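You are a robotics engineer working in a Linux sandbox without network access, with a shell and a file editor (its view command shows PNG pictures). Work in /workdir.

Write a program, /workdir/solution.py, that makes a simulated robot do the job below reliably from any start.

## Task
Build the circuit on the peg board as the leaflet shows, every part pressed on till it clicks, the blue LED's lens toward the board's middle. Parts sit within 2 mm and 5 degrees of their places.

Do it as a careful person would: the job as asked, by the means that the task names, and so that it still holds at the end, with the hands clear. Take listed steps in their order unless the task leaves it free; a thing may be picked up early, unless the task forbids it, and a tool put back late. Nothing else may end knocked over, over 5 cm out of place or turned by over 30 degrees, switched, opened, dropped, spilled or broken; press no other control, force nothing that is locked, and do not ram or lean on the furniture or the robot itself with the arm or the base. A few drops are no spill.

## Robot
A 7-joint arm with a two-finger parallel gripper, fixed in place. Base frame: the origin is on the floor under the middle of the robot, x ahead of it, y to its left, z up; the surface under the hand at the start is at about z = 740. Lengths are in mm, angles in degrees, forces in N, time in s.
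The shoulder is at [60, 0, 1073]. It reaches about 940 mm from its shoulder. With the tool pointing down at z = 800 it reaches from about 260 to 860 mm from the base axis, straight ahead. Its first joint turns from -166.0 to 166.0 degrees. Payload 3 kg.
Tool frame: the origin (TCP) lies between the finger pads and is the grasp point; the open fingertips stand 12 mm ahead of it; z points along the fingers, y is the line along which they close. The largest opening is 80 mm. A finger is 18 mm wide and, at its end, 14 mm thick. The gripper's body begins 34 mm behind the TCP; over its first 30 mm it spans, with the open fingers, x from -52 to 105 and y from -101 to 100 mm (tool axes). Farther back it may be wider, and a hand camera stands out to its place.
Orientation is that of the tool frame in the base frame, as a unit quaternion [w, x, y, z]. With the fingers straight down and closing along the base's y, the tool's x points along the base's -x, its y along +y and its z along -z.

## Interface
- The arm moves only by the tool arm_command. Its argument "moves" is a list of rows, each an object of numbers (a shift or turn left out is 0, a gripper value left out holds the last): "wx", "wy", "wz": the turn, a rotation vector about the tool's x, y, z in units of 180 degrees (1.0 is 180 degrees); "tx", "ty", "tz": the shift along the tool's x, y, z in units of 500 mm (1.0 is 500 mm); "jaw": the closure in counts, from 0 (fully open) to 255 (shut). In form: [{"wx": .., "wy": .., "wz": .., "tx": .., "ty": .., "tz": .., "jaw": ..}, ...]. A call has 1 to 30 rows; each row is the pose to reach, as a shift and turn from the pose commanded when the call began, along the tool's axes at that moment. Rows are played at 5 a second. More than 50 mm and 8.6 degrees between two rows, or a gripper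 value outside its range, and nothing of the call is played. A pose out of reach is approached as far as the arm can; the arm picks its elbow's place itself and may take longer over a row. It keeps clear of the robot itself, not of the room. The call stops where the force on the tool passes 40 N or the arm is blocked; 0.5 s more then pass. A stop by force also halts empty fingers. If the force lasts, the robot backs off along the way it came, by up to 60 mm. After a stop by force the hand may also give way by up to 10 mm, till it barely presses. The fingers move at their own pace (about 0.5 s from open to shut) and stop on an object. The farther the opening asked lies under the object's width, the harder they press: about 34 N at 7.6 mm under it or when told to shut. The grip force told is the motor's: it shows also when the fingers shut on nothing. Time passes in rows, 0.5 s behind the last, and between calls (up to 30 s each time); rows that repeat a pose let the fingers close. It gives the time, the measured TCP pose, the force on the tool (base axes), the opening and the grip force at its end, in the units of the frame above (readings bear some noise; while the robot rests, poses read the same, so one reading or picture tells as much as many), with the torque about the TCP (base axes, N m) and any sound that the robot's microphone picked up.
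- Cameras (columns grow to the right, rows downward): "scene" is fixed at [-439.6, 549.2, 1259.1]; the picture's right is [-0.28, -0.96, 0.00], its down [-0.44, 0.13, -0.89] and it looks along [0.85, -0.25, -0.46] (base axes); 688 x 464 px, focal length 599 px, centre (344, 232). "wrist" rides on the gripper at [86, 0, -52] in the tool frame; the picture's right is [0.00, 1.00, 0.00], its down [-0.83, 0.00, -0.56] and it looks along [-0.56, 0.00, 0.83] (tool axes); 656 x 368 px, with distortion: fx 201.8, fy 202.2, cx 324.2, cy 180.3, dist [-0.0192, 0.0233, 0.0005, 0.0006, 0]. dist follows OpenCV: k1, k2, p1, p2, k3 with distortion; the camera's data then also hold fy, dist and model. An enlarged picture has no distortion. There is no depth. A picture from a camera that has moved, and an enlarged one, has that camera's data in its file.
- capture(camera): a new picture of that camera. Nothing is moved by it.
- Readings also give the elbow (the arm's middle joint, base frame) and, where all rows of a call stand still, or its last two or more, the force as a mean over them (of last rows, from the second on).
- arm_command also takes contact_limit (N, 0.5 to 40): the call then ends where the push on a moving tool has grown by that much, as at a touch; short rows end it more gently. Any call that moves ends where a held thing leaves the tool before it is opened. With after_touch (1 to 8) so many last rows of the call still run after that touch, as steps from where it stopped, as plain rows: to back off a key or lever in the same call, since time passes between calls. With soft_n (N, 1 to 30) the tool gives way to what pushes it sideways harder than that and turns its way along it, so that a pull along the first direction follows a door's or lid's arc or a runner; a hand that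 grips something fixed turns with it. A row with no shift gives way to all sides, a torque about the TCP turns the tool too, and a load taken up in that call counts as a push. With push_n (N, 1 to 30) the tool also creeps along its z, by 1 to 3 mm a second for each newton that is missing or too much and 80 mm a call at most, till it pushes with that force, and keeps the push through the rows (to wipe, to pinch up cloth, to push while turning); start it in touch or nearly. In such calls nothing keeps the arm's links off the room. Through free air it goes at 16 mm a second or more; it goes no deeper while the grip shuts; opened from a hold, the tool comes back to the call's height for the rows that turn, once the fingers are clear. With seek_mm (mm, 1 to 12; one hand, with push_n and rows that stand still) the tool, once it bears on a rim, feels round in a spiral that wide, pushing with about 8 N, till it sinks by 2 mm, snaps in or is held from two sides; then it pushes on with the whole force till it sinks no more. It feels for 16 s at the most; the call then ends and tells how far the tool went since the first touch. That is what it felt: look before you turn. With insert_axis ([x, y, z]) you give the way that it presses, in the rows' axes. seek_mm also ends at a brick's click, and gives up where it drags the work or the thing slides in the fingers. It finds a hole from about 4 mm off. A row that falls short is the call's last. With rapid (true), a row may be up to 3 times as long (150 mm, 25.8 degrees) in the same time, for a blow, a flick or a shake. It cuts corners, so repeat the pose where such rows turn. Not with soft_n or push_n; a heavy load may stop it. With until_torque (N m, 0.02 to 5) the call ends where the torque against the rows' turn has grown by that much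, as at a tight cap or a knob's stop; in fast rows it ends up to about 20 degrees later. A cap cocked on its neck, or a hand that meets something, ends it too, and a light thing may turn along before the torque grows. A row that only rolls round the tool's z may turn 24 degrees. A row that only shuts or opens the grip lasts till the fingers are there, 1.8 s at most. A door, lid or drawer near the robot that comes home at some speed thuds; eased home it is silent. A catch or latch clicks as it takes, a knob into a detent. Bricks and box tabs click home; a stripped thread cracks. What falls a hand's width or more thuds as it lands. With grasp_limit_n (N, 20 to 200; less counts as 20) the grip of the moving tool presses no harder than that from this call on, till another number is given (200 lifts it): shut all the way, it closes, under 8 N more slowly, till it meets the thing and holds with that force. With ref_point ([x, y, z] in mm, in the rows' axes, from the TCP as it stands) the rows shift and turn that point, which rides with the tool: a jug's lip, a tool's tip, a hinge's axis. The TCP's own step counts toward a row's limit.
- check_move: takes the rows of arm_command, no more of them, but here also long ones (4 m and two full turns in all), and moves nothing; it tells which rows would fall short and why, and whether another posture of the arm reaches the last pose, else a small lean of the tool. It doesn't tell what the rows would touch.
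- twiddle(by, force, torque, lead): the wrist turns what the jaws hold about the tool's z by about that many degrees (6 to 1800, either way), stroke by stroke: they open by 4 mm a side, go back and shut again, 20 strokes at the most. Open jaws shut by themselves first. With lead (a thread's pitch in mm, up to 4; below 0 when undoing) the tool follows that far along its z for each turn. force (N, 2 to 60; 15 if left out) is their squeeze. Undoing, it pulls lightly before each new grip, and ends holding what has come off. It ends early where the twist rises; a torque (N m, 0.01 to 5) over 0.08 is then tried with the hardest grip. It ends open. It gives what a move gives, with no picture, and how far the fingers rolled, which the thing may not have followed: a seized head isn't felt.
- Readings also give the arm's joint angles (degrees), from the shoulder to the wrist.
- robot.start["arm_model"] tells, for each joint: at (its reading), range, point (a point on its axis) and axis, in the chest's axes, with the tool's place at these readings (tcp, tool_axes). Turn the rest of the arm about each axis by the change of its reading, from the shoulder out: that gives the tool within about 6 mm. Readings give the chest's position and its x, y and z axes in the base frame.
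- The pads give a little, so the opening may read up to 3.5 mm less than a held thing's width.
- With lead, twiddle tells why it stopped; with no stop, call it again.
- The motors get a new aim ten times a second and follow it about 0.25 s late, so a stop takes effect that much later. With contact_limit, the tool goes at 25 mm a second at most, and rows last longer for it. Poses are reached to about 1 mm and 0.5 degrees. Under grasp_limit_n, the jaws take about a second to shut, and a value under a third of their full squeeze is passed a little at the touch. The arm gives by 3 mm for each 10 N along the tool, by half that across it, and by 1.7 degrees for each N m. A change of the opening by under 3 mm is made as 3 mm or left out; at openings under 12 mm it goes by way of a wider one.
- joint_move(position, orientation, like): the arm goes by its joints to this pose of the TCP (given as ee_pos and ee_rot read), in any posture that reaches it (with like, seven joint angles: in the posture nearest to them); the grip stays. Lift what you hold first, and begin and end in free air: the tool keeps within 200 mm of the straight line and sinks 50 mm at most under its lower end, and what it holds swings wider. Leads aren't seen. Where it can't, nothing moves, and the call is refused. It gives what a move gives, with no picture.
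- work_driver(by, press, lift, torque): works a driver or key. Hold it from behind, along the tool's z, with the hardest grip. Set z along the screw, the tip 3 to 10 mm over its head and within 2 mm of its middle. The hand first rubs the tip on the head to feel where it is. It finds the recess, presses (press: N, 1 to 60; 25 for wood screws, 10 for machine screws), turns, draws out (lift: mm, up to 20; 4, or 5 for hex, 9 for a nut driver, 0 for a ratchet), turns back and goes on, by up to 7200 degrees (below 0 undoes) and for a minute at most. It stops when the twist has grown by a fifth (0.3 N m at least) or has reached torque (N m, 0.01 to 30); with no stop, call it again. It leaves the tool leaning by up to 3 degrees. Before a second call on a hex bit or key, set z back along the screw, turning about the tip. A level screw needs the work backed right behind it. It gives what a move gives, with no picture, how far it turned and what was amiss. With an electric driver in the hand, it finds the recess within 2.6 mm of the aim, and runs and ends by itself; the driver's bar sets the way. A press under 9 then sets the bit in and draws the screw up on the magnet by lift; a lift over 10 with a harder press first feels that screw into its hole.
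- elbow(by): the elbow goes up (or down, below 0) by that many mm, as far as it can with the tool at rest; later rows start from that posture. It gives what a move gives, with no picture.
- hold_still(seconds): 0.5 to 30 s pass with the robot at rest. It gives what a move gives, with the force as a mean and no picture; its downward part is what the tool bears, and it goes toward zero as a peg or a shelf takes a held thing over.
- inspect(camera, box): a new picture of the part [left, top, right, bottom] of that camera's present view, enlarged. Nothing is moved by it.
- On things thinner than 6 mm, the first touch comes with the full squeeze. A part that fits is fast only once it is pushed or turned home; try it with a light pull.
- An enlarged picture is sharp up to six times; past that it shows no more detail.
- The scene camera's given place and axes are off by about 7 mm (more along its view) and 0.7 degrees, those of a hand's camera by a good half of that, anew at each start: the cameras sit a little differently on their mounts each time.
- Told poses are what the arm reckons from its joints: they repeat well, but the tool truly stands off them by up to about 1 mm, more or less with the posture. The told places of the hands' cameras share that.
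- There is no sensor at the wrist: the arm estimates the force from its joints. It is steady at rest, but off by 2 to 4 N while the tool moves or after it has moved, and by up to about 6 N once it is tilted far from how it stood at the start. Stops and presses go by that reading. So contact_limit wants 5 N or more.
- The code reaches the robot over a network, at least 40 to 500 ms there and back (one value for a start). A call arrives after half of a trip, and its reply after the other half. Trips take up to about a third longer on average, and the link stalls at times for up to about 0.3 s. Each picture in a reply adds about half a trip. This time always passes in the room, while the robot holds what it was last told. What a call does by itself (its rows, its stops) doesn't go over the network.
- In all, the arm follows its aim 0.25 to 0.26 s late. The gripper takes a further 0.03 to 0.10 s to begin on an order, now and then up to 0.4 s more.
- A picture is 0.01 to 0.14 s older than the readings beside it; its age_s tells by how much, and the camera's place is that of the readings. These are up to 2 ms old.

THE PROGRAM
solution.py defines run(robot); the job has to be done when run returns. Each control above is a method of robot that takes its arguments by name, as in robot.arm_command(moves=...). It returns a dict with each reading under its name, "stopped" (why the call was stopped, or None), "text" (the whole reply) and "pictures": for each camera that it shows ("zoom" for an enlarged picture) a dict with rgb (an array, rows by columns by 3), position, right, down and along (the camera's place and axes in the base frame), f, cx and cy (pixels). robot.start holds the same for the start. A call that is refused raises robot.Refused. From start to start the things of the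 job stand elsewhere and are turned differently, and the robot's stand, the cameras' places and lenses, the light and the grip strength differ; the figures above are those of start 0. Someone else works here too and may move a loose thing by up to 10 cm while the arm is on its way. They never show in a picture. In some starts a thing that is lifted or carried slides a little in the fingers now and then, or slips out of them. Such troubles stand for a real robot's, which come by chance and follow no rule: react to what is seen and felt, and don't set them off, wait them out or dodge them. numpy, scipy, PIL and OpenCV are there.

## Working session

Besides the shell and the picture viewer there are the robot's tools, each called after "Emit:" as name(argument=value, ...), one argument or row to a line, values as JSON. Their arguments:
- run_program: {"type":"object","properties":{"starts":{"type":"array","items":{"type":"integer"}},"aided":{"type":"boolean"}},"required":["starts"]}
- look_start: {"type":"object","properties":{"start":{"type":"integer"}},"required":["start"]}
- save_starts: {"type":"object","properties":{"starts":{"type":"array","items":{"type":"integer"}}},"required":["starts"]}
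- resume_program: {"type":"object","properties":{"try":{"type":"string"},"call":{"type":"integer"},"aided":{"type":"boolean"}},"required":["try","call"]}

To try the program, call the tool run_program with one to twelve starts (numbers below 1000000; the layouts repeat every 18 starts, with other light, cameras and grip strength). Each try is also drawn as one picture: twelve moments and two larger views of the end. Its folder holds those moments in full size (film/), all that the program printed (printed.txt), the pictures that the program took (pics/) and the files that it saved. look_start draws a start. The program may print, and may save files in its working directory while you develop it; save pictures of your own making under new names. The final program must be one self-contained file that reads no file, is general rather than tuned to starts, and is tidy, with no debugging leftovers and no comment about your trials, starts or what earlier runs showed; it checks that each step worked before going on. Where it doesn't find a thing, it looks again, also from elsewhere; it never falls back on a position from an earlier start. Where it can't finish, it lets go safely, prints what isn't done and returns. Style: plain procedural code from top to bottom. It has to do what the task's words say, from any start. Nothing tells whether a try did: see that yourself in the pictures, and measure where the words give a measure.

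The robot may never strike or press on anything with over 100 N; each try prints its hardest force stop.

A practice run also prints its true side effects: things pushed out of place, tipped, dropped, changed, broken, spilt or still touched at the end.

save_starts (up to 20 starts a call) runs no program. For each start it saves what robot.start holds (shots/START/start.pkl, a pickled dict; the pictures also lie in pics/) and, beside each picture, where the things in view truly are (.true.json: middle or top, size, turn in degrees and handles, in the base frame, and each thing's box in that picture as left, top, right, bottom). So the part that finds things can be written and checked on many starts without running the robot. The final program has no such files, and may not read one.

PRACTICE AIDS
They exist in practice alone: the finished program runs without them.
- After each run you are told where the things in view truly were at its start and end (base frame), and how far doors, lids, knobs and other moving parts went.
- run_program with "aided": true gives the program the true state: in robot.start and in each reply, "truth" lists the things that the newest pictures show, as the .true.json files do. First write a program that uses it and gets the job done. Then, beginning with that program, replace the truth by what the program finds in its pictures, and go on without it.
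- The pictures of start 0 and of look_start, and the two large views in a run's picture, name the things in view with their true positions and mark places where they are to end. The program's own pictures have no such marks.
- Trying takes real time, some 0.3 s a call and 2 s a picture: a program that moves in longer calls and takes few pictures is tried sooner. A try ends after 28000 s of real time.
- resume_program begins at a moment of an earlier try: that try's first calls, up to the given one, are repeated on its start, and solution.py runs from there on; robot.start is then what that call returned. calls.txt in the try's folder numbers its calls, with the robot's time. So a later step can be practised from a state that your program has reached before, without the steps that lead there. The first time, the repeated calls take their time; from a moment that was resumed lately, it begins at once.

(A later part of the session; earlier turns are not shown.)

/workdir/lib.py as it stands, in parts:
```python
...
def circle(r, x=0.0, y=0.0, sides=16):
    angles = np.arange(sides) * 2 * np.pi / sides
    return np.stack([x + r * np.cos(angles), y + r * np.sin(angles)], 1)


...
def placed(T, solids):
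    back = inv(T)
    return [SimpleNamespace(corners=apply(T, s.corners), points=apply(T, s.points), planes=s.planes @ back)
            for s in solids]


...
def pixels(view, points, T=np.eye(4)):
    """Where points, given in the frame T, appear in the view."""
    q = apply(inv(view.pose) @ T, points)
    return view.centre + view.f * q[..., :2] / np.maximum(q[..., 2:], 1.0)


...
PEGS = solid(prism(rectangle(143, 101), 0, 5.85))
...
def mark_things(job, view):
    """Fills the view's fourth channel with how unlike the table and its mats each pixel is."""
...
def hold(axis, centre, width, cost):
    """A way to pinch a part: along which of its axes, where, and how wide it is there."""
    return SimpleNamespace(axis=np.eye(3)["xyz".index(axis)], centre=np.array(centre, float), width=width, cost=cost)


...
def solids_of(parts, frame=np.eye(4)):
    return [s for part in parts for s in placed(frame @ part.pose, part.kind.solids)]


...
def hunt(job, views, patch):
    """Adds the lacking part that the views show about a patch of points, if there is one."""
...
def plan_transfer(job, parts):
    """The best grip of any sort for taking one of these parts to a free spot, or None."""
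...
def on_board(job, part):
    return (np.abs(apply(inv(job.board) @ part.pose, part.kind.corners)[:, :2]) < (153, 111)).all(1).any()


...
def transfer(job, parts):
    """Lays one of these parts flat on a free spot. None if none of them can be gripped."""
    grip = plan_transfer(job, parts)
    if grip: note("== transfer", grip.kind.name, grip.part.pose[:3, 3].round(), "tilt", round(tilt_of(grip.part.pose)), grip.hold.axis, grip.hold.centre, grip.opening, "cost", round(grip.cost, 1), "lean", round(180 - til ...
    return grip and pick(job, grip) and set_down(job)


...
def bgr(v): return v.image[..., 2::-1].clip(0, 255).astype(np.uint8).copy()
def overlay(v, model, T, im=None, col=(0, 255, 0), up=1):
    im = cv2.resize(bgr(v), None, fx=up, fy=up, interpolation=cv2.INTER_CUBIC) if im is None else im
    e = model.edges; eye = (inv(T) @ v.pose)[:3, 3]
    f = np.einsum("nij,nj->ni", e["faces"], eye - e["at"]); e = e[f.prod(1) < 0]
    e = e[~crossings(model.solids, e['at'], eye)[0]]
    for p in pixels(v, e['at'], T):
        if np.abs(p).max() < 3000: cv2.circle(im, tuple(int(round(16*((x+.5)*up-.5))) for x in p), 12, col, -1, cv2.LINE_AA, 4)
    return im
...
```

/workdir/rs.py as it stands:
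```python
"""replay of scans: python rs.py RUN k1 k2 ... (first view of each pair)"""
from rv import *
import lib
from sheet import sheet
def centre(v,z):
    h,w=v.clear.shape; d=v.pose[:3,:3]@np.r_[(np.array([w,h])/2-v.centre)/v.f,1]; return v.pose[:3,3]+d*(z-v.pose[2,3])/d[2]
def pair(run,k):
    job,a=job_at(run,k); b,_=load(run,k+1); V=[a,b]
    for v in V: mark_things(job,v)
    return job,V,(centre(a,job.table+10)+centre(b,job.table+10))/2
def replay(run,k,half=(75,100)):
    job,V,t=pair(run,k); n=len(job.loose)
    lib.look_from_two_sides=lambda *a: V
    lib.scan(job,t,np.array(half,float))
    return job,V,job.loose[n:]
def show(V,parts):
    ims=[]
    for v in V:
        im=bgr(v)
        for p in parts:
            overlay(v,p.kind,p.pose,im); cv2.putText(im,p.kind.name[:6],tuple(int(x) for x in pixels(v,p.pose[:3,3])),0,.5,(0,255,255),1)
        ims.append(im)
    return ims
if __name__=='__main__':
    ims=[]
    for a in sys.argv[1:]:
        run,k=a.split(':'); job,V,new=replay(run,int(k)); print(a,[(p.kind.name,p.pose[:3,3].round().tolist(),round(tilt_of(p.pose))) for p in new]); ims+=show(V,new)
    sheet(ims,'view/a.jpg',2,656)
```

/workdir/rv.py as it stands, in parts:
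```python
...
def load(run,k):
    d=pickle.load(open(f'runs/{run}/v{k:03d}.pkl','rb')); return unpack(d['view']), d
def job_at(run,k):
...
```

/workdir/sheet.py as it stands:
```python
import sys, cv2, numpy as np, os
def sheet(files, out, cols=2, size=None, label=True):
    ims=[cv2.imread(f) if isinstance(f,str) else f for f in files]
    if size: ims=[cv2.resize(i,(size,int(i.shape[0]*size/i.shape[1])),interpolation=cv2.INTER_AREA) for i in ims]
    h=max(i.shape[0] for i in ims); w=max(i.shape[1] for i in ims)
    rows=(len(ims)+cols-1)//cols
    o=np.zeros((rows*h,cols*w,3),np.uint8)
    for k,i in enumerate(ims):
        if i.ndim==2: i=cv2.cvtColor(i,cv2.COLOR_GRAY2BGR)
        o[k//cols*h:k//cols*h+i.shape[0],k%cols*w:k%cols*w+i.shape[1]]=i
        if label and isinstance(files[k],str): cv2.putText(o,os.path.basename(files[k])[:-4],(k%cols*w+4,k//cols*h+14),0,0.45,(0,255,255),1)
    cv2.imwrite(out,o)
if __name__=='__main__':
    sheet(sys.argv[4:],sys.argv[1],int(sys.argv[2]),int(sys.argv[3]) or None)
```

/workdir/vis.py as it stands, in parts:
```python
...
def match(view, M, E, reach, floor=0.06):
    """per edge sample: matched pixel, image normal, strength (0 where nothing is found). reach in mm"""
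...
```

Emit:
run_program(
  starts=[19,26,29,32,30,34],
)

```text
start 19: the program ran to its end; ended at 892 s after 609 calls; force stops 0; side effects: none; picture: runs/026_start19/film.png
truly, at the start (base frame, mm): peg board middle [540.0, 75.0, 750.0], turned -90.0 degrees; battery block middle [645.0, 436.0, 757.0], turned -6.0 degrees; six-stud link middle [557.0, 394.0, 751.0], turned -93.0 degrees; six-stud link middle [514.0, 397.0, 751.0], turned -95.0 degrees; three-stud link middle [476.0, 453.0, 751.0], turned -97.0 degrees; three-stud link middle [466.0, 349.0, 751.0], turned -99.0 degrees; three-stud link middle [433.0, 457.0, 751.0], turned -96.0 degrees; two-stud link middle [415.0, 391.0, 751.0], turned -167.0 degrees; two-stud link middle [390.0, 459.0, 751.0], turned -99.0 degrees; two-stud link middle [585.0, 282.0, 749.0], turned -110.0 degrees; two-stud link middle [665.0, 357.0, 751.0], turned -24.0 degrees; slide switch module middle [495.0, -330.0, 749.0], turned -145.0 degrees; fuse module middle [397.0, -292.0, 749.0], turned -144.0 degrees; resistor module middle [405.0, -136.0, 749.0], turned 108.0 degrees; resistor module middle [469.0, -166.0, 751.0], turned -74.0 degrees; resistor module middle [511.0, -243.0, 751.0], turned 10.0 degrees
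truly, at the end (base frame, mm): peg board middle [540.0, 75.0, 750.0], turned -90.0 degrees; battery block middle [619.0, 450.0, 757.0], turned -3.0 degrees; six-stud link middle [624.0, 19.0, 762.0], turned -90.0 degrees; six-stud link middle [456.0, 19.0, 762.0], turned -90.0 degrees; three-stud link middle [540.0, 5.0, 762.0], turned -180.0 degrees; three-stud link middle [540.0, 61.0, 762.0], turned -180.0 degrees; three-stud link middle [540.0, -51.0, 762.0], turned -180.0 degrees; two-stud link middle [610.0, 145.0, 762.0], turned 180.0 degrees; two-stud link middle [528.0, 365.0, 751.0], turned 1.0 degrees; two-stud link middle [370.0, 227.0, 745.0], turned 140.0 degrees; two-stud link middle [470.0, 145.0, 762.0], turned 0.0 degrees; slide switch module middle [495.0, -330.0, 749.0], turned -145.0 degrees; fuse module middle [397.0, -292.0, 749.0], turned -144.0 degrees; resistor module middle [405.0, -136.0, 749.0], turned 108.0 degrees; resistor module middle [469.0, -166.0, 751.0], turned -73.0 degrees; resistor module middle [511.0, -243.0, 751.0], turned 10.0 degrees

start 26: the program ran to its end; ended at 1341 s after 794 calls; force stops 2, the hardest at 40 N; side effects: none; picture: runs/026_start26/film.png
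truly, at the start (base frame, mm): peg board middle [419.0, 440.0, 750.0], turned -42.0 degrees; battery block middle [226.0, 791.0, 757.0], turned 9.0 degrees; six-stud link middle [207.0, 680.0, 751.0], turned -45.0 degrees; six-stud link middle [176.0, 651.0, 751.0], turned -48.0 degrees; three-stud link middle [109.0, 661.0, 751.0], turned -50.0 degrees; three-stud link middle [154.0, 593.0, 751.0], turned 39.0 degrees; three-stud link middle [77.0, 632.0, 751.0], turned -49.0 degrees; two-stud link middle [172.0, 527.0, 751.0], turned 147.0 degrees; two-stud link middle [46.0, 602.0, 751.0], turned -51.0 degrees; two-stud link middle [113.0, 528.0, 751.0], turned -51.0 degrees; two-stud link middle [270.0, 690.0, 751.0], turned -143.0 degrees; slide switch module middle [654.0, 155.0, 751.0], turned -33.0 degrees; fuse module middle [561.0, 62.0, 749.0], turned 171.0 degrees; resistor module middle [490.0, 138.0, 749.0], turned 41.0 degrees; resistor module middle [601.0, 132.0, 751.0], turned -43.0 degrees; resistor module middle [604.0, 283.0, 751.0], turned -44.0 degrees
truly, at the end (base frame, mm): peg board middle [418.0, 440.0, 750.0], turned -42.0 degrees; battery block middle [351.0, 501.0, 768.0], turned 48.0 degrees; six-stud link middle [207.0, 680.0, 751.0], turned -45.0 degrees; six-stud link middle [208.0, 628.0, 751.0], turned -47.0 degrees; three-stud link middle [428.0, 431.0, 762.0], turned -133.0 degrees; three-stud link middle [470.0, 393.0, 762.0], turned 48.0 degrees; three-stud link middle [511.0, 355.0, 762.0], turned -132.0 degrees; two-stud link middle [381.0, 243.0, 745.0], turned -32.0 degrees; two-stud link middle [193.0, 618.0, 752.0], turned 154.0 degrees; two-stud link middle [319.0, 435.0, 762.0], turned -133.0 degrees; two-stud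 link middle [413.0, 539.0, 762.0], turned -132.0 degrees; slide switch module middle [654.0, 155.0, 751.0], turned -33.0 degrees; fuse module middle [561.0, 62.0, 749.0], turned 171.0 degrees; resistor module middle [490.0, 138.0, 749.0], turned 41.0 degrees; resistor module middle [601.0, 132.0, 751.0], turned -43.0 degrees; resistor module middle [398.0, 394.0, 766.0], turned -93.0 degrees

start 29: the program ran to its end; ended at 1347 s after 799 calls; force stops 0; side effects: none; picture: runs/026_start29/film.png
truly, at the start (base frame, mm): peg board middle [358.0, 475.0, 750.0], turned -46.0 degrees; battery block middle [159.0, 796.0, 757.0], turned -81.0 degrees; six-stud link middle [160.0, 696.0, 751.0], turned -40.0 degrees; six-stud link middle [131.0, 665.0, 751.0], turned -42.0 degrees; three-stud link middle [64.0, 668.0, 751.0], turned -44.0 degrees; three-stud link middle [141.0, 598.0, 751.0], turned -46.0 degrees; three-stud link middle [26.0, 613.0, 751.0], turned 110.0 degrees; two-stud link middle [116.0, 556.0, 751.0], turned -78.0 degrees; two-stud link middle [260.0, 648.0, 751.0], turned 73.0 degrees; two-stud link middle [81.0, 536.0, 751.0], turned -46.0 degrees; two-stud link middle [279.0, 710.0, 751.0], turned -72.0 degrees; slide switch module middle [613.0, 199.0, 751.0], turned -52.0 degrees; fuse module middle [527.0, 136.0, 751.0], turned -56.0 degrees; resistor module middle [454.0, 183.0, 748.0], turned 25.0 degrees; resistor module middle [570.0, 167.0, 751.0], turned -50.0 degrees; resistor module middle [591.0, 317.0, 751.0], turned -50.0 degrees
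truly, at the end (base frame, mm): peg board middle [358.0, 475.0, 750.0], turned -46.0 degrees; battery block middle [295.0, 540.0, 768.0], turned 43.0 degrees; six-stud link middle [337.0, 376.0, 762.0], turned -46.0 degrees; six-stud link middle [457.0, 493.0, 762.0], turned -45.0 degrees; three-stud link middle [446.0, 385.0, 762.0], turned 44.0 degrees; three-stud link middle [407.0, 425.0, 762.0], turned -136.0 degrees; three-stud link middle [368.0, 465.0, 762.0], turned 45.0 degrees; two-stud link middle [359.0, 574.0, 762.0], turned -136.0 degrees; two-stud link middle [321.0, 597.0, 760.0], turned 53.0 degrees; two-stud link middle [339.0, 554.0, 770.0], turned -135.0 degrees; two-stud link middle [259.0, 476.0, 762.0], turned -136.0 degrees; slide switch module middle [613.0, 199.0, 751.0], turned -52.0 degrees; fuse module middle [330.0, 274.0, 745.0], turned -33.0 degrees; resistor module middle [454.0, 183.0, 748.0], turned 25.0 degrees; resistor module middle [570.0, 167.0, 751.0], turned -50.0 degrees; blue led module middle [529.0, 287.0, 752.0], turned 129.0 degrees

start 32: the program ran to its end; ended at 1327 s after 831 calls; force stops 0; side effects: none; picture: runs/026_start32/film.png
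truly, at the start (base frame, mm): peg board middle [400.0, 435.0, 750.0], turned -45.0 degrees; battery block middle [223.0, 782.0, 757.0], turned -87.0 degrees; six-stud link middle [172.0, 695.0, 751.0], turned -52.0 degrees; six-stud link middle [173.0, 633.0, 751.0], turned -45.0 degrees; three-stud link middle [172.0, 450.0, 748.0], turned 153.0 degrees; three-stud link middle [219.0, 519.0, 749.0], turned -116.0 degrees; three-stud link middle [76.0, 609.0, 751.0], turned -46.0 degrees; two-stud link middle [148.0, 537.0, 751.0], turned -46.0 degrees; two-stud link middle [47.0, 586.0, 751.0], turned 112.0 degrees; two-stud link middle [274.0, 670.0, 751.0], turned -178.0 degrees; two-stud link middle [321.0, 621.0, 749.0], turned 177.0 degrees; slide switch module middle [639.0, 174.0, 751.0], turned -44.0 degrees; fuse module middle [569.0, 61.0, 751.0], turned 160.0 degrees; resistor module middle [493.0, 132.0, 749.0], turned 70.0 degrees; resistor module middle [602.0, 136.0, 751.0], turned -41.0 degrees; resistor module middle [627.0, 358.0, 751.0], turned 153.0 degrees
truly, at the end (base frame, mm): peg board middle [399.0, 435.0, 750.0], turned -45.0 degrees; battery block middle [335.0, 499.0, 768.0], turned 45.0 degrees; six-stud link middle [498.0, 455.0, 762.0], turned -45.0 degrees; six-stud link middle [379.0, 336.0, 762.0], turned -45.0 degrees; three-stud link middle [409.0, 425.0, 762.0], turned -135.0 degrees; three-stud link middle [488.0, 346.0, 762.0], turned -135.0 degrees; three-stud link middle [449.0, 385.0, 762.0], turned -135.0 degrees; two-stud link middle [380.0, 514.0, 770.0], turned -135.0 degrees; two-stud link middle [300.0, 435.0, 762.0], turned 45.0 degrees; two-stud link middle [399.0, 534.0, 762.0], turned -135.0 degrees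; two-stud link middle [218.0, 636.0, 753.0], turned 168.0 degrees; slide switch module middle [429.0, 524.0, 770.0], turned -45.0 degrees; fuse module middle [310.0, 405.0, 770.0], turned 135.0 degrees; resistor module middle [238.0, 357.0, 745.0], turned -26.0 degrees; resistor module middle [449.0, 465.0, 770.0], turned 45.0 degrees; resistor module middle [-11.0, 714.0, 745.0], turned 96.0 degrees

start 30: the program ran to its end; ended at 1573 s after 872 calls; force stops 1, the hardest at 40 N; side effects: none; picture: runs/026_start30/film.png
truly, at the start (base frame, mm): peg board middle [355.0, 455.0, 750.0], turned -133.0 degrees; battery block middle [207.0, 764.0, 757.0], turned -147.0 degrees; six-stud link middle [164.0, 705.0, 751.0], turned -41.0 degrees; six-stud link middle [268.0, 648.0, 749.0], turned 40.0 degrees; three-stud link middle [67.0, 679.0, 751.0], turned -45.0 degrees; three-stud link middle [149.0, 528.0, 750.0], turned -161.0 degrees; three-stud link middle [37.0, 647.0, 751.0], turned -45.0 degrees; two-stud link middle [70.0, 719.0, 751.0], turned 129.0 degrees; two-stud link middle [-9.0, 636.0, 751.0], turned -177.0 degrees; two-stud link middle [81.0, 546.0, 751.0], turned -47.0 degrees; two-stud link middle [125.0, 622.0, 751.0], turned 36.0 degrees; slide switch module middle [580.0, 204.0, 751.0], turned 108.0 degrees; fuse module middle [572.0, 95.0, 751.0], turned 30.0 degrees; resistor module middle [455.0, 194.0, 751.0], turned -37.0 degrees; resistor module middle [399.0, 262.0, 745.0], turned -126.0 degrees; resistor module middle [549.0, 322.0, 751.0], turned -33.0 degrees
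truly, at the end (base frame, mm): peg board middle [355.0, 455.0, 750.0], turned -133.0 degrees; battery block middle [416.0, 522.0, 768.0], turned -42.0 degrees; six-stud link middle [379.0, 357.0, 762.0], turned 47.0 degrees; six-stud link middle [255.0, 470.0, 762.0], turned 47.0 degrees; three-stud link middle [307.0, 403.0, 762.0], turned -43.0 degrees; three-stud link middle [269.0, 362.0, 762.0], turned 137.0 degrees; three-stud link middle [345.0, 444.0, 762.0], turned -43.0 degrees; two-stud link middle [350.0, 554.0, 762.0], turned 137.0 degrees; two-stud link middle [371.0, 535.0, 770.0], turned -43.0 degrees; slide switch module middle [445.0, 429.0, 770.0], turned 48.0 degrees; fuse module middle [321.0, 543.0, 770.0], turned 48.0 degrees; resistor module middle [455.0, 197.0, 751.0], turned -37.0 degrees; resistor module middle [399.0, 262.0, 745.0], turned -126.0 degrees; resistor module middle [386.0, 407.0, 770.0], turned -43.0 degrees; blue led module middle [518.0, 283.0, 752.0], turned -34.0 degrees; lamp module middle [164.0, 483.0, 756.0], turned -136.0 degrees

start 34: the program ran to its end; ended at 1631 s after 961 calls; force stops 0; side effects: none; picture: runs/026_start34/film.png
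truly, at the start (base frame, mm): peg board middle [440.0, 489.0, 750.0], turned -46.0 degrees; battery block middle [244.0, 801.0, 757.0], turned -41.0 degrees; six-stud link middle [228.0, 724.0, 751.0], turned -50.0 degrees; six-stud link middle [205.0, 686.0, 751.0], turned -43.0 degrees; three-stud link middle [138.0, 691.0, 751.0], turned -45.0 degrees; three-stud link middle [286.0, 616.0, 751.0], turned -139.0 degrees; three-stud link middle [86.0, 628.0, 751.0], turned 109.0 degrees; two-stud link middle [194.0, 635.0, 751.0], turned 36.0 degrees; two-stud link middle [300.0, 712.0, 751.0], turned 127.0 degrees; two-stud link middle [153.0, 558.0, 751.0], turned -47.0 degrees; two-stud link middle [195.0, 524.0, 751.0], turned -151.0 degrees; slide switch module middle [680.0, 221.0, 751.0], turned -39.0 degrees; fuse module middle [577.0, 125.0, 749.0], turned 123.0 degrees; resistor module middle [494.0, 224.0, 749.0], turned -66.0 degrees; resistor module middle [646.0, 181.0, 751.0], turned -37.0 degrees; resistor module middle [633.0, 331.0, 751.0], turned -38.0 degrees
truly, at the end (base frame, mm): peg board middle [440.0, 489.0, 750.0], turned -46.0 degrees; battery block middle [376.0, 554.0, 768.0], turned 44.0 degrees; six-stud link middle [539.0, 508.0, 762.0], turned -46.0 degrees; six-stud link middle [418.0, 390.0, 762.0], turned -46.0 degrees; three-stud link middle [527.0, 399.0, 762.0], turned 44.0 degrees; three-stud link middle [449.0, 479.0, 762.0], turned -136.0 degrees; three-stud link middle [488.0, 439.0, 762.0], turned 45.0 degrees; two-stud link middle [441.0, 588.0, 762.0], turned 44.0 degrees; two-stud link middle [421.0, 568.0, 770.0], turned 45.0 degrees; two-stud link middle [361.0, 510.0, 770.0], turned -136.0 degrees; two-stud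 link middle [341.0, 490.0, 762.0], turned -136.0 degrees; slide switch module middle [470.0, 578.0, 770.0], turned -45.0 degrees; fuse module middle [586.0, 233.0, 751.0], turned 72.0 degrees; resistor module middle [487.0, 360.0, 770.0], turned -136.0 degrees; resistor module middle [489.0, 518.0, 770.0], turned 44.0 degrees; resistor module middle [528.0, 478.0, 770.0], turned 44.0 degrees
```

```bash
cd /workdir && cat > dr.py <<'EOF'
import sys,glob,re
for d in sorted(glob.glob(f'runs/{sys.argv[1]}_*')):
    L=open(d+'/log.txt').read().split('\n'); print('==',d); cur=None
    for l in L:
        if 'DROPPED' in l: cur=[re.sub(r' \[.*','',l).replace('DROPPED ','')]
        elif cur is not None:
            if m:=re.match(r'\d+ hunt (\d+) (\S+).*share (\S+) .*\[(\d+)\]$',l): cur.append(f'H{m[1]}:{m[3]}')
            elif m:=re.search(r'== transfer.*tilt (\d+).*cost (\S+)',l): cur.append(f'T(t{m[1]} c{m[2]})')
            elif 'descent failed' in l: cur.append('descent!')
            elif 'lift failed' in l: cur.append('lift!')
            elif 'STOP' in l: cur.append('STOP')
            elif 'went None' in l: cur.append('noplan')
            elif ' stock ' in l: cur.append('stock')
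            elif 'RECOVERED' in l or 'GAVE UP' in l: print(' '.join(cur), l.split(' ',1)[1]); cur=None
EOF
python dr.py 026
```

```text
== runs/026_start19
529 motor H84:0.66 T(t10 c3.1) RECOVERED 0
611 motor H92:0.41 stock RECOVERED 0
691 two-stud link H104:0.73 T(t3 c2.6) RECOVERED 0
749 two-stud link H112:0.74 T(t1 c2.3) RECOVERED 0
816 two-stud link H120:0.69 T(t21 c1.9) RECOVERED 0
905 capacitor H131:0.63 T(t1 c6.9) RECOVERED 0
== runs/026_start26
529 capacitor H77:0.59 T(t12 c2.3) RECOVERED 0
616 capacitor H85:0.53 T(t21 c1.9) RECOVERED 0
697 two-stud link H93:0.71 T(t179 c54.5) RECOVERED 0
816 two-stud link H104:0.72 T(t9 c2.9) RECOVERED 0
897 motor H112:0.69 T(t7 c0.7) RECOVERED 0
990 two-stud link H120:0.69 T(t17 c5.2) stock RECOVERED 1
1119 capacitor H137:0.33 H139:-0.02 stock noplan H150:0.3 stock noplan H161:0.16 stock noplan H172:0.09 stock noplan GAVE UP
1315 resistor H186:0.75 T(t13 c2.2) descent! H191:0.77 T(t12 c2.2) descent! H196:0.78 T(t13 c2.5) descent! H201:0.74 T(t10 c0.9) descent! GAVE UP
== runs/026_start29
690 capacitor H94:0.61 noplan H98:0.62 noplan H102:0.62 noplan H106:0.61 noplan GAVE UP
920 capacitor H113:0.52 T(t21 c3.9) RECOVERED 0
994 resistor H121:0.83 T(t9 c0.9) RECOVERED 0
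1078 fuse H129:0.82 T(t0 c0.6) RECOVERED 0
1159 fuse H137:0.79 T(t18 c13.3) RECOVERED 0
1268 capacitor H150:0.5 H152:0.12 T(t12 c3.0) RECOVERED 0
1390 resistor stock T(t91 c35.9) lift! stock T(t91 c36.1) stock noplan stock noplan GAVE UP
== runs/026_start30
929 capacitor H129:0.6 T(t17 c5.4) STOP lift! H134:0.61 T(t13 c2.9) RECOVERED 1
1078 capacitor H142:0.58 T(t11 c3.8) RECOVERED 0
1285 lamp H159:0.67 T(t2 c3.0) RECOVERED 0
1352 capacitor H167:0.48 RECOVERED 0
1416 capacitor H172:0.55 T(t2 c4.8) RECOVERED 0
1523 lamp H182:0.65 T(t12 c1.9) RECOVERED 0
1599 lamp H192:0.67 T(t22 c3.2) RECOVERED 0
== runs/026_start32
875 capacitor H130:0.52 noplan H134:0.55 noplan H138:0.55 noplan H142:0.54 noplan GAVE UP
1151 capacitor H149:0.62 H151:0.12 T(t7 c3.3) RECOVERED 0
1225 motor H159:0.71 H161:0.14 T(t0 c3.0) RECOVERED 0
1295 resistor H169:0.75 H171:0.15 T(t18 c1.8) RECOVERED 0
1364 motor H179:0.68 H181:0.11 T(t7 c3.6) RECOVERED 0
1461 resistor H189:0.8 H191:0.16 T(t44 c16.4) RECOVERED 0
1554 capacitor H199:0.73 RECOVERED 0
== runs/026_start34
1053 fuse H153:0.79 T(t9 c5.1) RECOVERED 0
1136 capacitor H161:0.58 T(t0 c0.6) RECOVERED 0
1195 capacitor H169:0.62 T(t28 c13.8) RECOVERED 0
1269 capacitor H177:0.51 RECOVERED 0
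1297 fuse H182:0.78 T(t16 c2.1) RECOVERED 0
1393 capacitor H193:0.67 T(t19 c8.8) RECOVERED 0
1499 capacitor H201:0.61 T(t8 c2.8) RECOVERED 0
1565 capacitor H209:0.5 T(t13 c5.2) lift! H214:0.55 noplan H218:0.54 noplan H222:0.5 noplan GAVE UP
```

```bash
cd /workdir && cat > t38.py <<'EOF'
from rv import *
from sheet import sheet
ims=[]
for a in sys.argv[1:]:
    run,k=a.split(':'); k=int(k)
    job,_=job_at(run,k+2)
    for i in (k,k+1):
        v=load(run,i)[0]; im=bgr(v)
        for p in job.loose:
            if on_board(job,p): overlay(v,p.kind,p.pose,im)
        ims.append(im[:,100:556])
sheet(ims,'view/a.jpg',4,400)
EOF
python t38.py 026_start26:137 026_start26:186 026_start29:94 026_start32:130 026_start34:209 026_start34:214; sed -n '/^1390/,$p' runs/026_start29/log.txt | grep -v " board \|unwind" | cut -c1-200 | head -40
```

```text
1390 DROPPED resistor [-98.47 -96.6   68.97   1.  ]
1395 search 164 ref 108
1415 excess {'two-stud link': 1, 'resistor': 1, 'motor': -1}
1430 stock 9 of 10 clutter 0 grounds 3 lacking {'two-stud link': 1, 'resistor': 1, 'motor': -1}
1441 == transfer motor [193. 461. 755.] tilt 91 [0. 0. 1.] [-28.    0.   -2.3] 14.7 cost 35.9 lean 0
1451 hover 0.74 [-1.22  0.01  0.01]
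1459 gripped 5.5 36.2 [-27.82   2.3   11.29]
1459 lift failed None 5.5
1462 went False
1469 search 176 ref 108
1490 excess {'two-stud link': 1, 'resistor': 1, 'motor': -1}
1502 stock 9 of 10 clutter 0 grounds 3 lacking {'two-stud link': 1, 'resistor': 1, 'motor': -1}
1506 == transfer motor [195. 462. 754.] tilt 91 [1. 0. 0.] [ 0.   0.  -2.1] 80 cost 36.1 lean 0
1513 hover 0.74 [ 0.03 -0.03  0.01]
1520 gripped 77.0 36.8 [-1.83 -0.    4.83]
1523 landing [-88.85 697.37 752.11] tilt 91 lean 1
1530 set down True None 77.0 [-0.43  0.64 -2.77] [ 92.  55.  13.  84. -15.  43.  70.]
1538 went True
1544 search 190 ref 108
1565 stock 9 of 10 clutter 0 grounds 3 lacking {'two-stud link': 1, 'resistor': 1}
1565 went None
1570 search 197 ref 108
1589 stock 9 of 10 clutter 0 grounds 3 lacking {'two-stud link': 1, 'resistor': 1}
1589 went None
1589 GAVE UP
```

View /workdir/view/a.jpg

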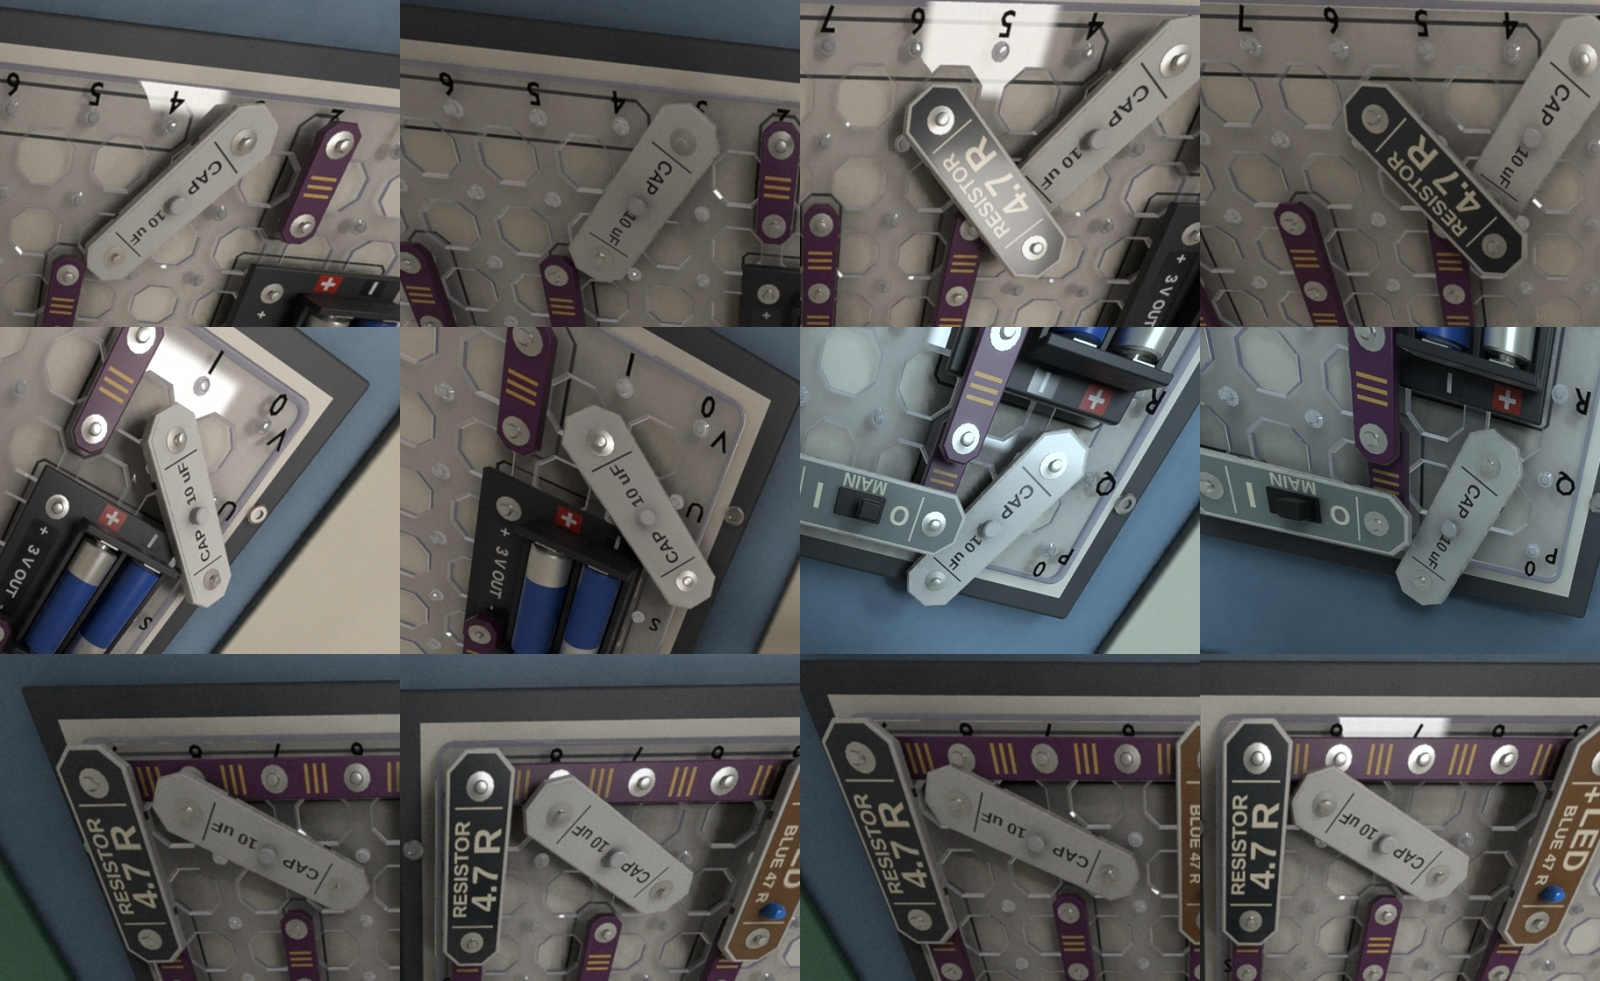

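```bash
cd /workdir && cat > t39.py <<'EOF'
from rv import *
import lib,re,collections
lib.dump=lambda *a: None; lib.note=lambda *a,**k: print(*a) if a[0]=='hunt' else None
def rehunt(run,k):
    job,a=job_at(run,k); V=[a,load(run,k+1)[0]]; job.strays=[]
    for v in V: mark_things(job,v); v.k=k
    patch=pickle.load(open(f'runs/{run}/patch{k:03d}.pkl','rb'))
    return job,V,patch
if __name__=='__main__':
  ims=[]
  for a in sys.argv[1:]:
    run,k=a.split(':'); job,V,patch=rehunt(run,int(k))
    print(a,len(patch)*4,np.ptp(patch,axis=0))
    if hunt(job,V,patch):
        p=job.loose[-1]; print((inv(job.board)@p.pose)[:3].round(2))
        for name,sol in (('tall',job.tall),('done',solids_of(job.done,job.board)),('pegs',placed(job.board,[PEGS]))):
            o=lib.obstacles
            lib.obstacles=lambda j,b=None: [s for s in o(j,b) if not any(s.corners.shape==t.corners.shape and np.allclose(s.corners,t.corners) for t in sol)]
            g=plan_transfer(job,[p]); print(' without',name,g and (g.hold.axis,g.hold.centre,round(g.cost,1))); lib.obstacles=o
        g=plan_transfer(job,[p]); print(' all',g and (g.hold.axis,g.hold.centre,round(g.cost,1)))
    im=bgr(V[0])
    for q in pixels(V[0],patch+(0,0,10))[::3]: cv2.circle(im,tuple(q.astype(int)),1,(0,0,255),-1)
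    ims.append(im)
  from sheet import sheet
  sheet(ims,'view/a.jpg',3,500)
EOF
python t39.py 026_start26:137 026_start26:161 026_start29:94 026_start32:130 026_start34:214; python rv.py 026_start29 168 192 | awk '{printf "%s; ", $0}'; python rs.py 026_start29:169 026_start29:188 && cp view/a.jpg view/b.jpg; python t39.py 026_start26:137 026_start26:161 >/dev/null
```

```text
026_start26:137 672 [42.51 25.82  0.08]
hunt 137 capacitor [362.44 410.37 762.57] share 0.33 [(-6, 10), (-31, 143), (-34, 143), (-18, 161)]
026_start26:161 468 [39.95 18.12  0.08]
hunt 161 capacitor [370.22 389.84 782.51] share 0.16 [(-50, 9), (-43, 98), (-44, 121), (-41, 115)]
026_start29:94 2000 [42.1  84.97  0.05]
hunt 94 capacitor [239.67 526.69 766.31] share 0.61 [(-14, 35), (-2, 75), (-5, 82), (-8, 176), (72, 24), (45, 37), (43, 38), (46, 146)]
[[   0.78    0.57   -0.24 -119.24]
 [  -0.62    0.71   -0.33  -46.99]
 [  -0.02    0.41    0.91   13.06]]
 without tall None
 without done (array([0., 1., 0.]), array([-24. ,   0. ,  -2.1]), np.float64(9.9))
 without pegs (array([0., 1., 0.]), array([24. ,  0. , -2.1]), np.float64(11.5))
 all None
026_start32:130 1828 [72.18 57.93  0.04]
hunt 130 capacitor [389.24 559.06 763.66] share 0.52 [(2, 6), (-10, 110), (-5, 109), (5, 163), (47, 5), (-4, 134), (-1, 142), (30, 174)]
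[[ -0.42   0.9    0.08 -94.88]
 [ -0.91  -0.42   0.02  80.7 ]
 [  0.05  -0.06   1.    10.57]]
 without tall None
 without done (array([0., 1., 0.]), array([ 6. ,  0. , -2.1]), np.float64(5.3))
 without pegs None
 all None
026_start34:214 2444 [53.47 79.32  0.08]
hunt 214 capacitor [451.39 394.32 764.17] share 0.55 [(56, 7), (7, 142), (7, 143), (49, 167)]
[[ -0.88  -0.48  -0.03  76.85]
 [  0.47  -0.87   0.12 -56.92]
 [ -0.09   0.09   0.99  11.95]]
 without tall None
 without done (array([0., 1., 0.]), array([ 0. ,  0. , -2.1]), np.float64(2.9))
 without pegs None
 all None
168 n 16 t 1178 f 205 [ 538.  276. 1069.] 8 9; 169 n 16 t 1184 f 442 [264. 491. 831.] 8 9; 170 n 16 t 1185 f 442 [154. 524. 832.] 8 9; 171 n 16 t 1188 f 440 [154. 524. 832.] 7 9; 172 n 16 t 1190 f 442 [263. 492. 831.] 7 9; 173 n 16 t 1194 f 445 [748. 368. 833.] 8 9; 174 n 16 t 1196 f 447 [794. 262. 833.] 8 9; 175 n 16 t 1209 f 650 [173. 481. 793.] 8 9; 176 n 16 t 1225 f 281 [307. 511. 956.] 8 9; 177 n 16 t 1227 f 286 [393. 427. 956.] 8 9; 178 n 16 t 1231 f 205 [ 310.  416. 1139.] 8 9; 179 n 16 t 1234 f 205 [  81.  558. 1069.] 8 9; 180 n 16 t 1239 f 205 [ 530.  274. 1070.] 8 9; 181 n 16 t 1245 f 439 [266. 493. 831.] 8 9; 182 n 16 t 1247 f 440 [155. 526. 831.] 8 9; 183 n 16 t 1249 f 440 [155. 526. 831.] 7 9; 184 n 16 t 1251 f 439 [265. 494. 831.] 7 9; 185 n 16 t 1255 f 445 [747. 368. 833.] 8 9; 186 n 16 t 1257 f 447 [795. 261. 832.] 8 9; 187 n 16 t 1268 f 754 [193. 461. 787.] 8 9; 188 n 16 t 1289 f 395 [-156.  733.  837.] 8 9; 189 n 16 t 1291 f 392 [-40. 758. 836.] 8 9; 190 n 16 t 1294 f 283 [306. 512. 956.] 9 9; 191 n 16 t 1296 f 286 [393. 428. 954.] 9 9; 192 n 16 t 1298 f 205 [ 288.  432. 1139.] 9 9; 026_start29:169 [('motor', [193.0, 461.0, 755.0], 91)]
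026_start29:188 [('overturned module', [-87.0, 699.0, 753.0], 90)]
```

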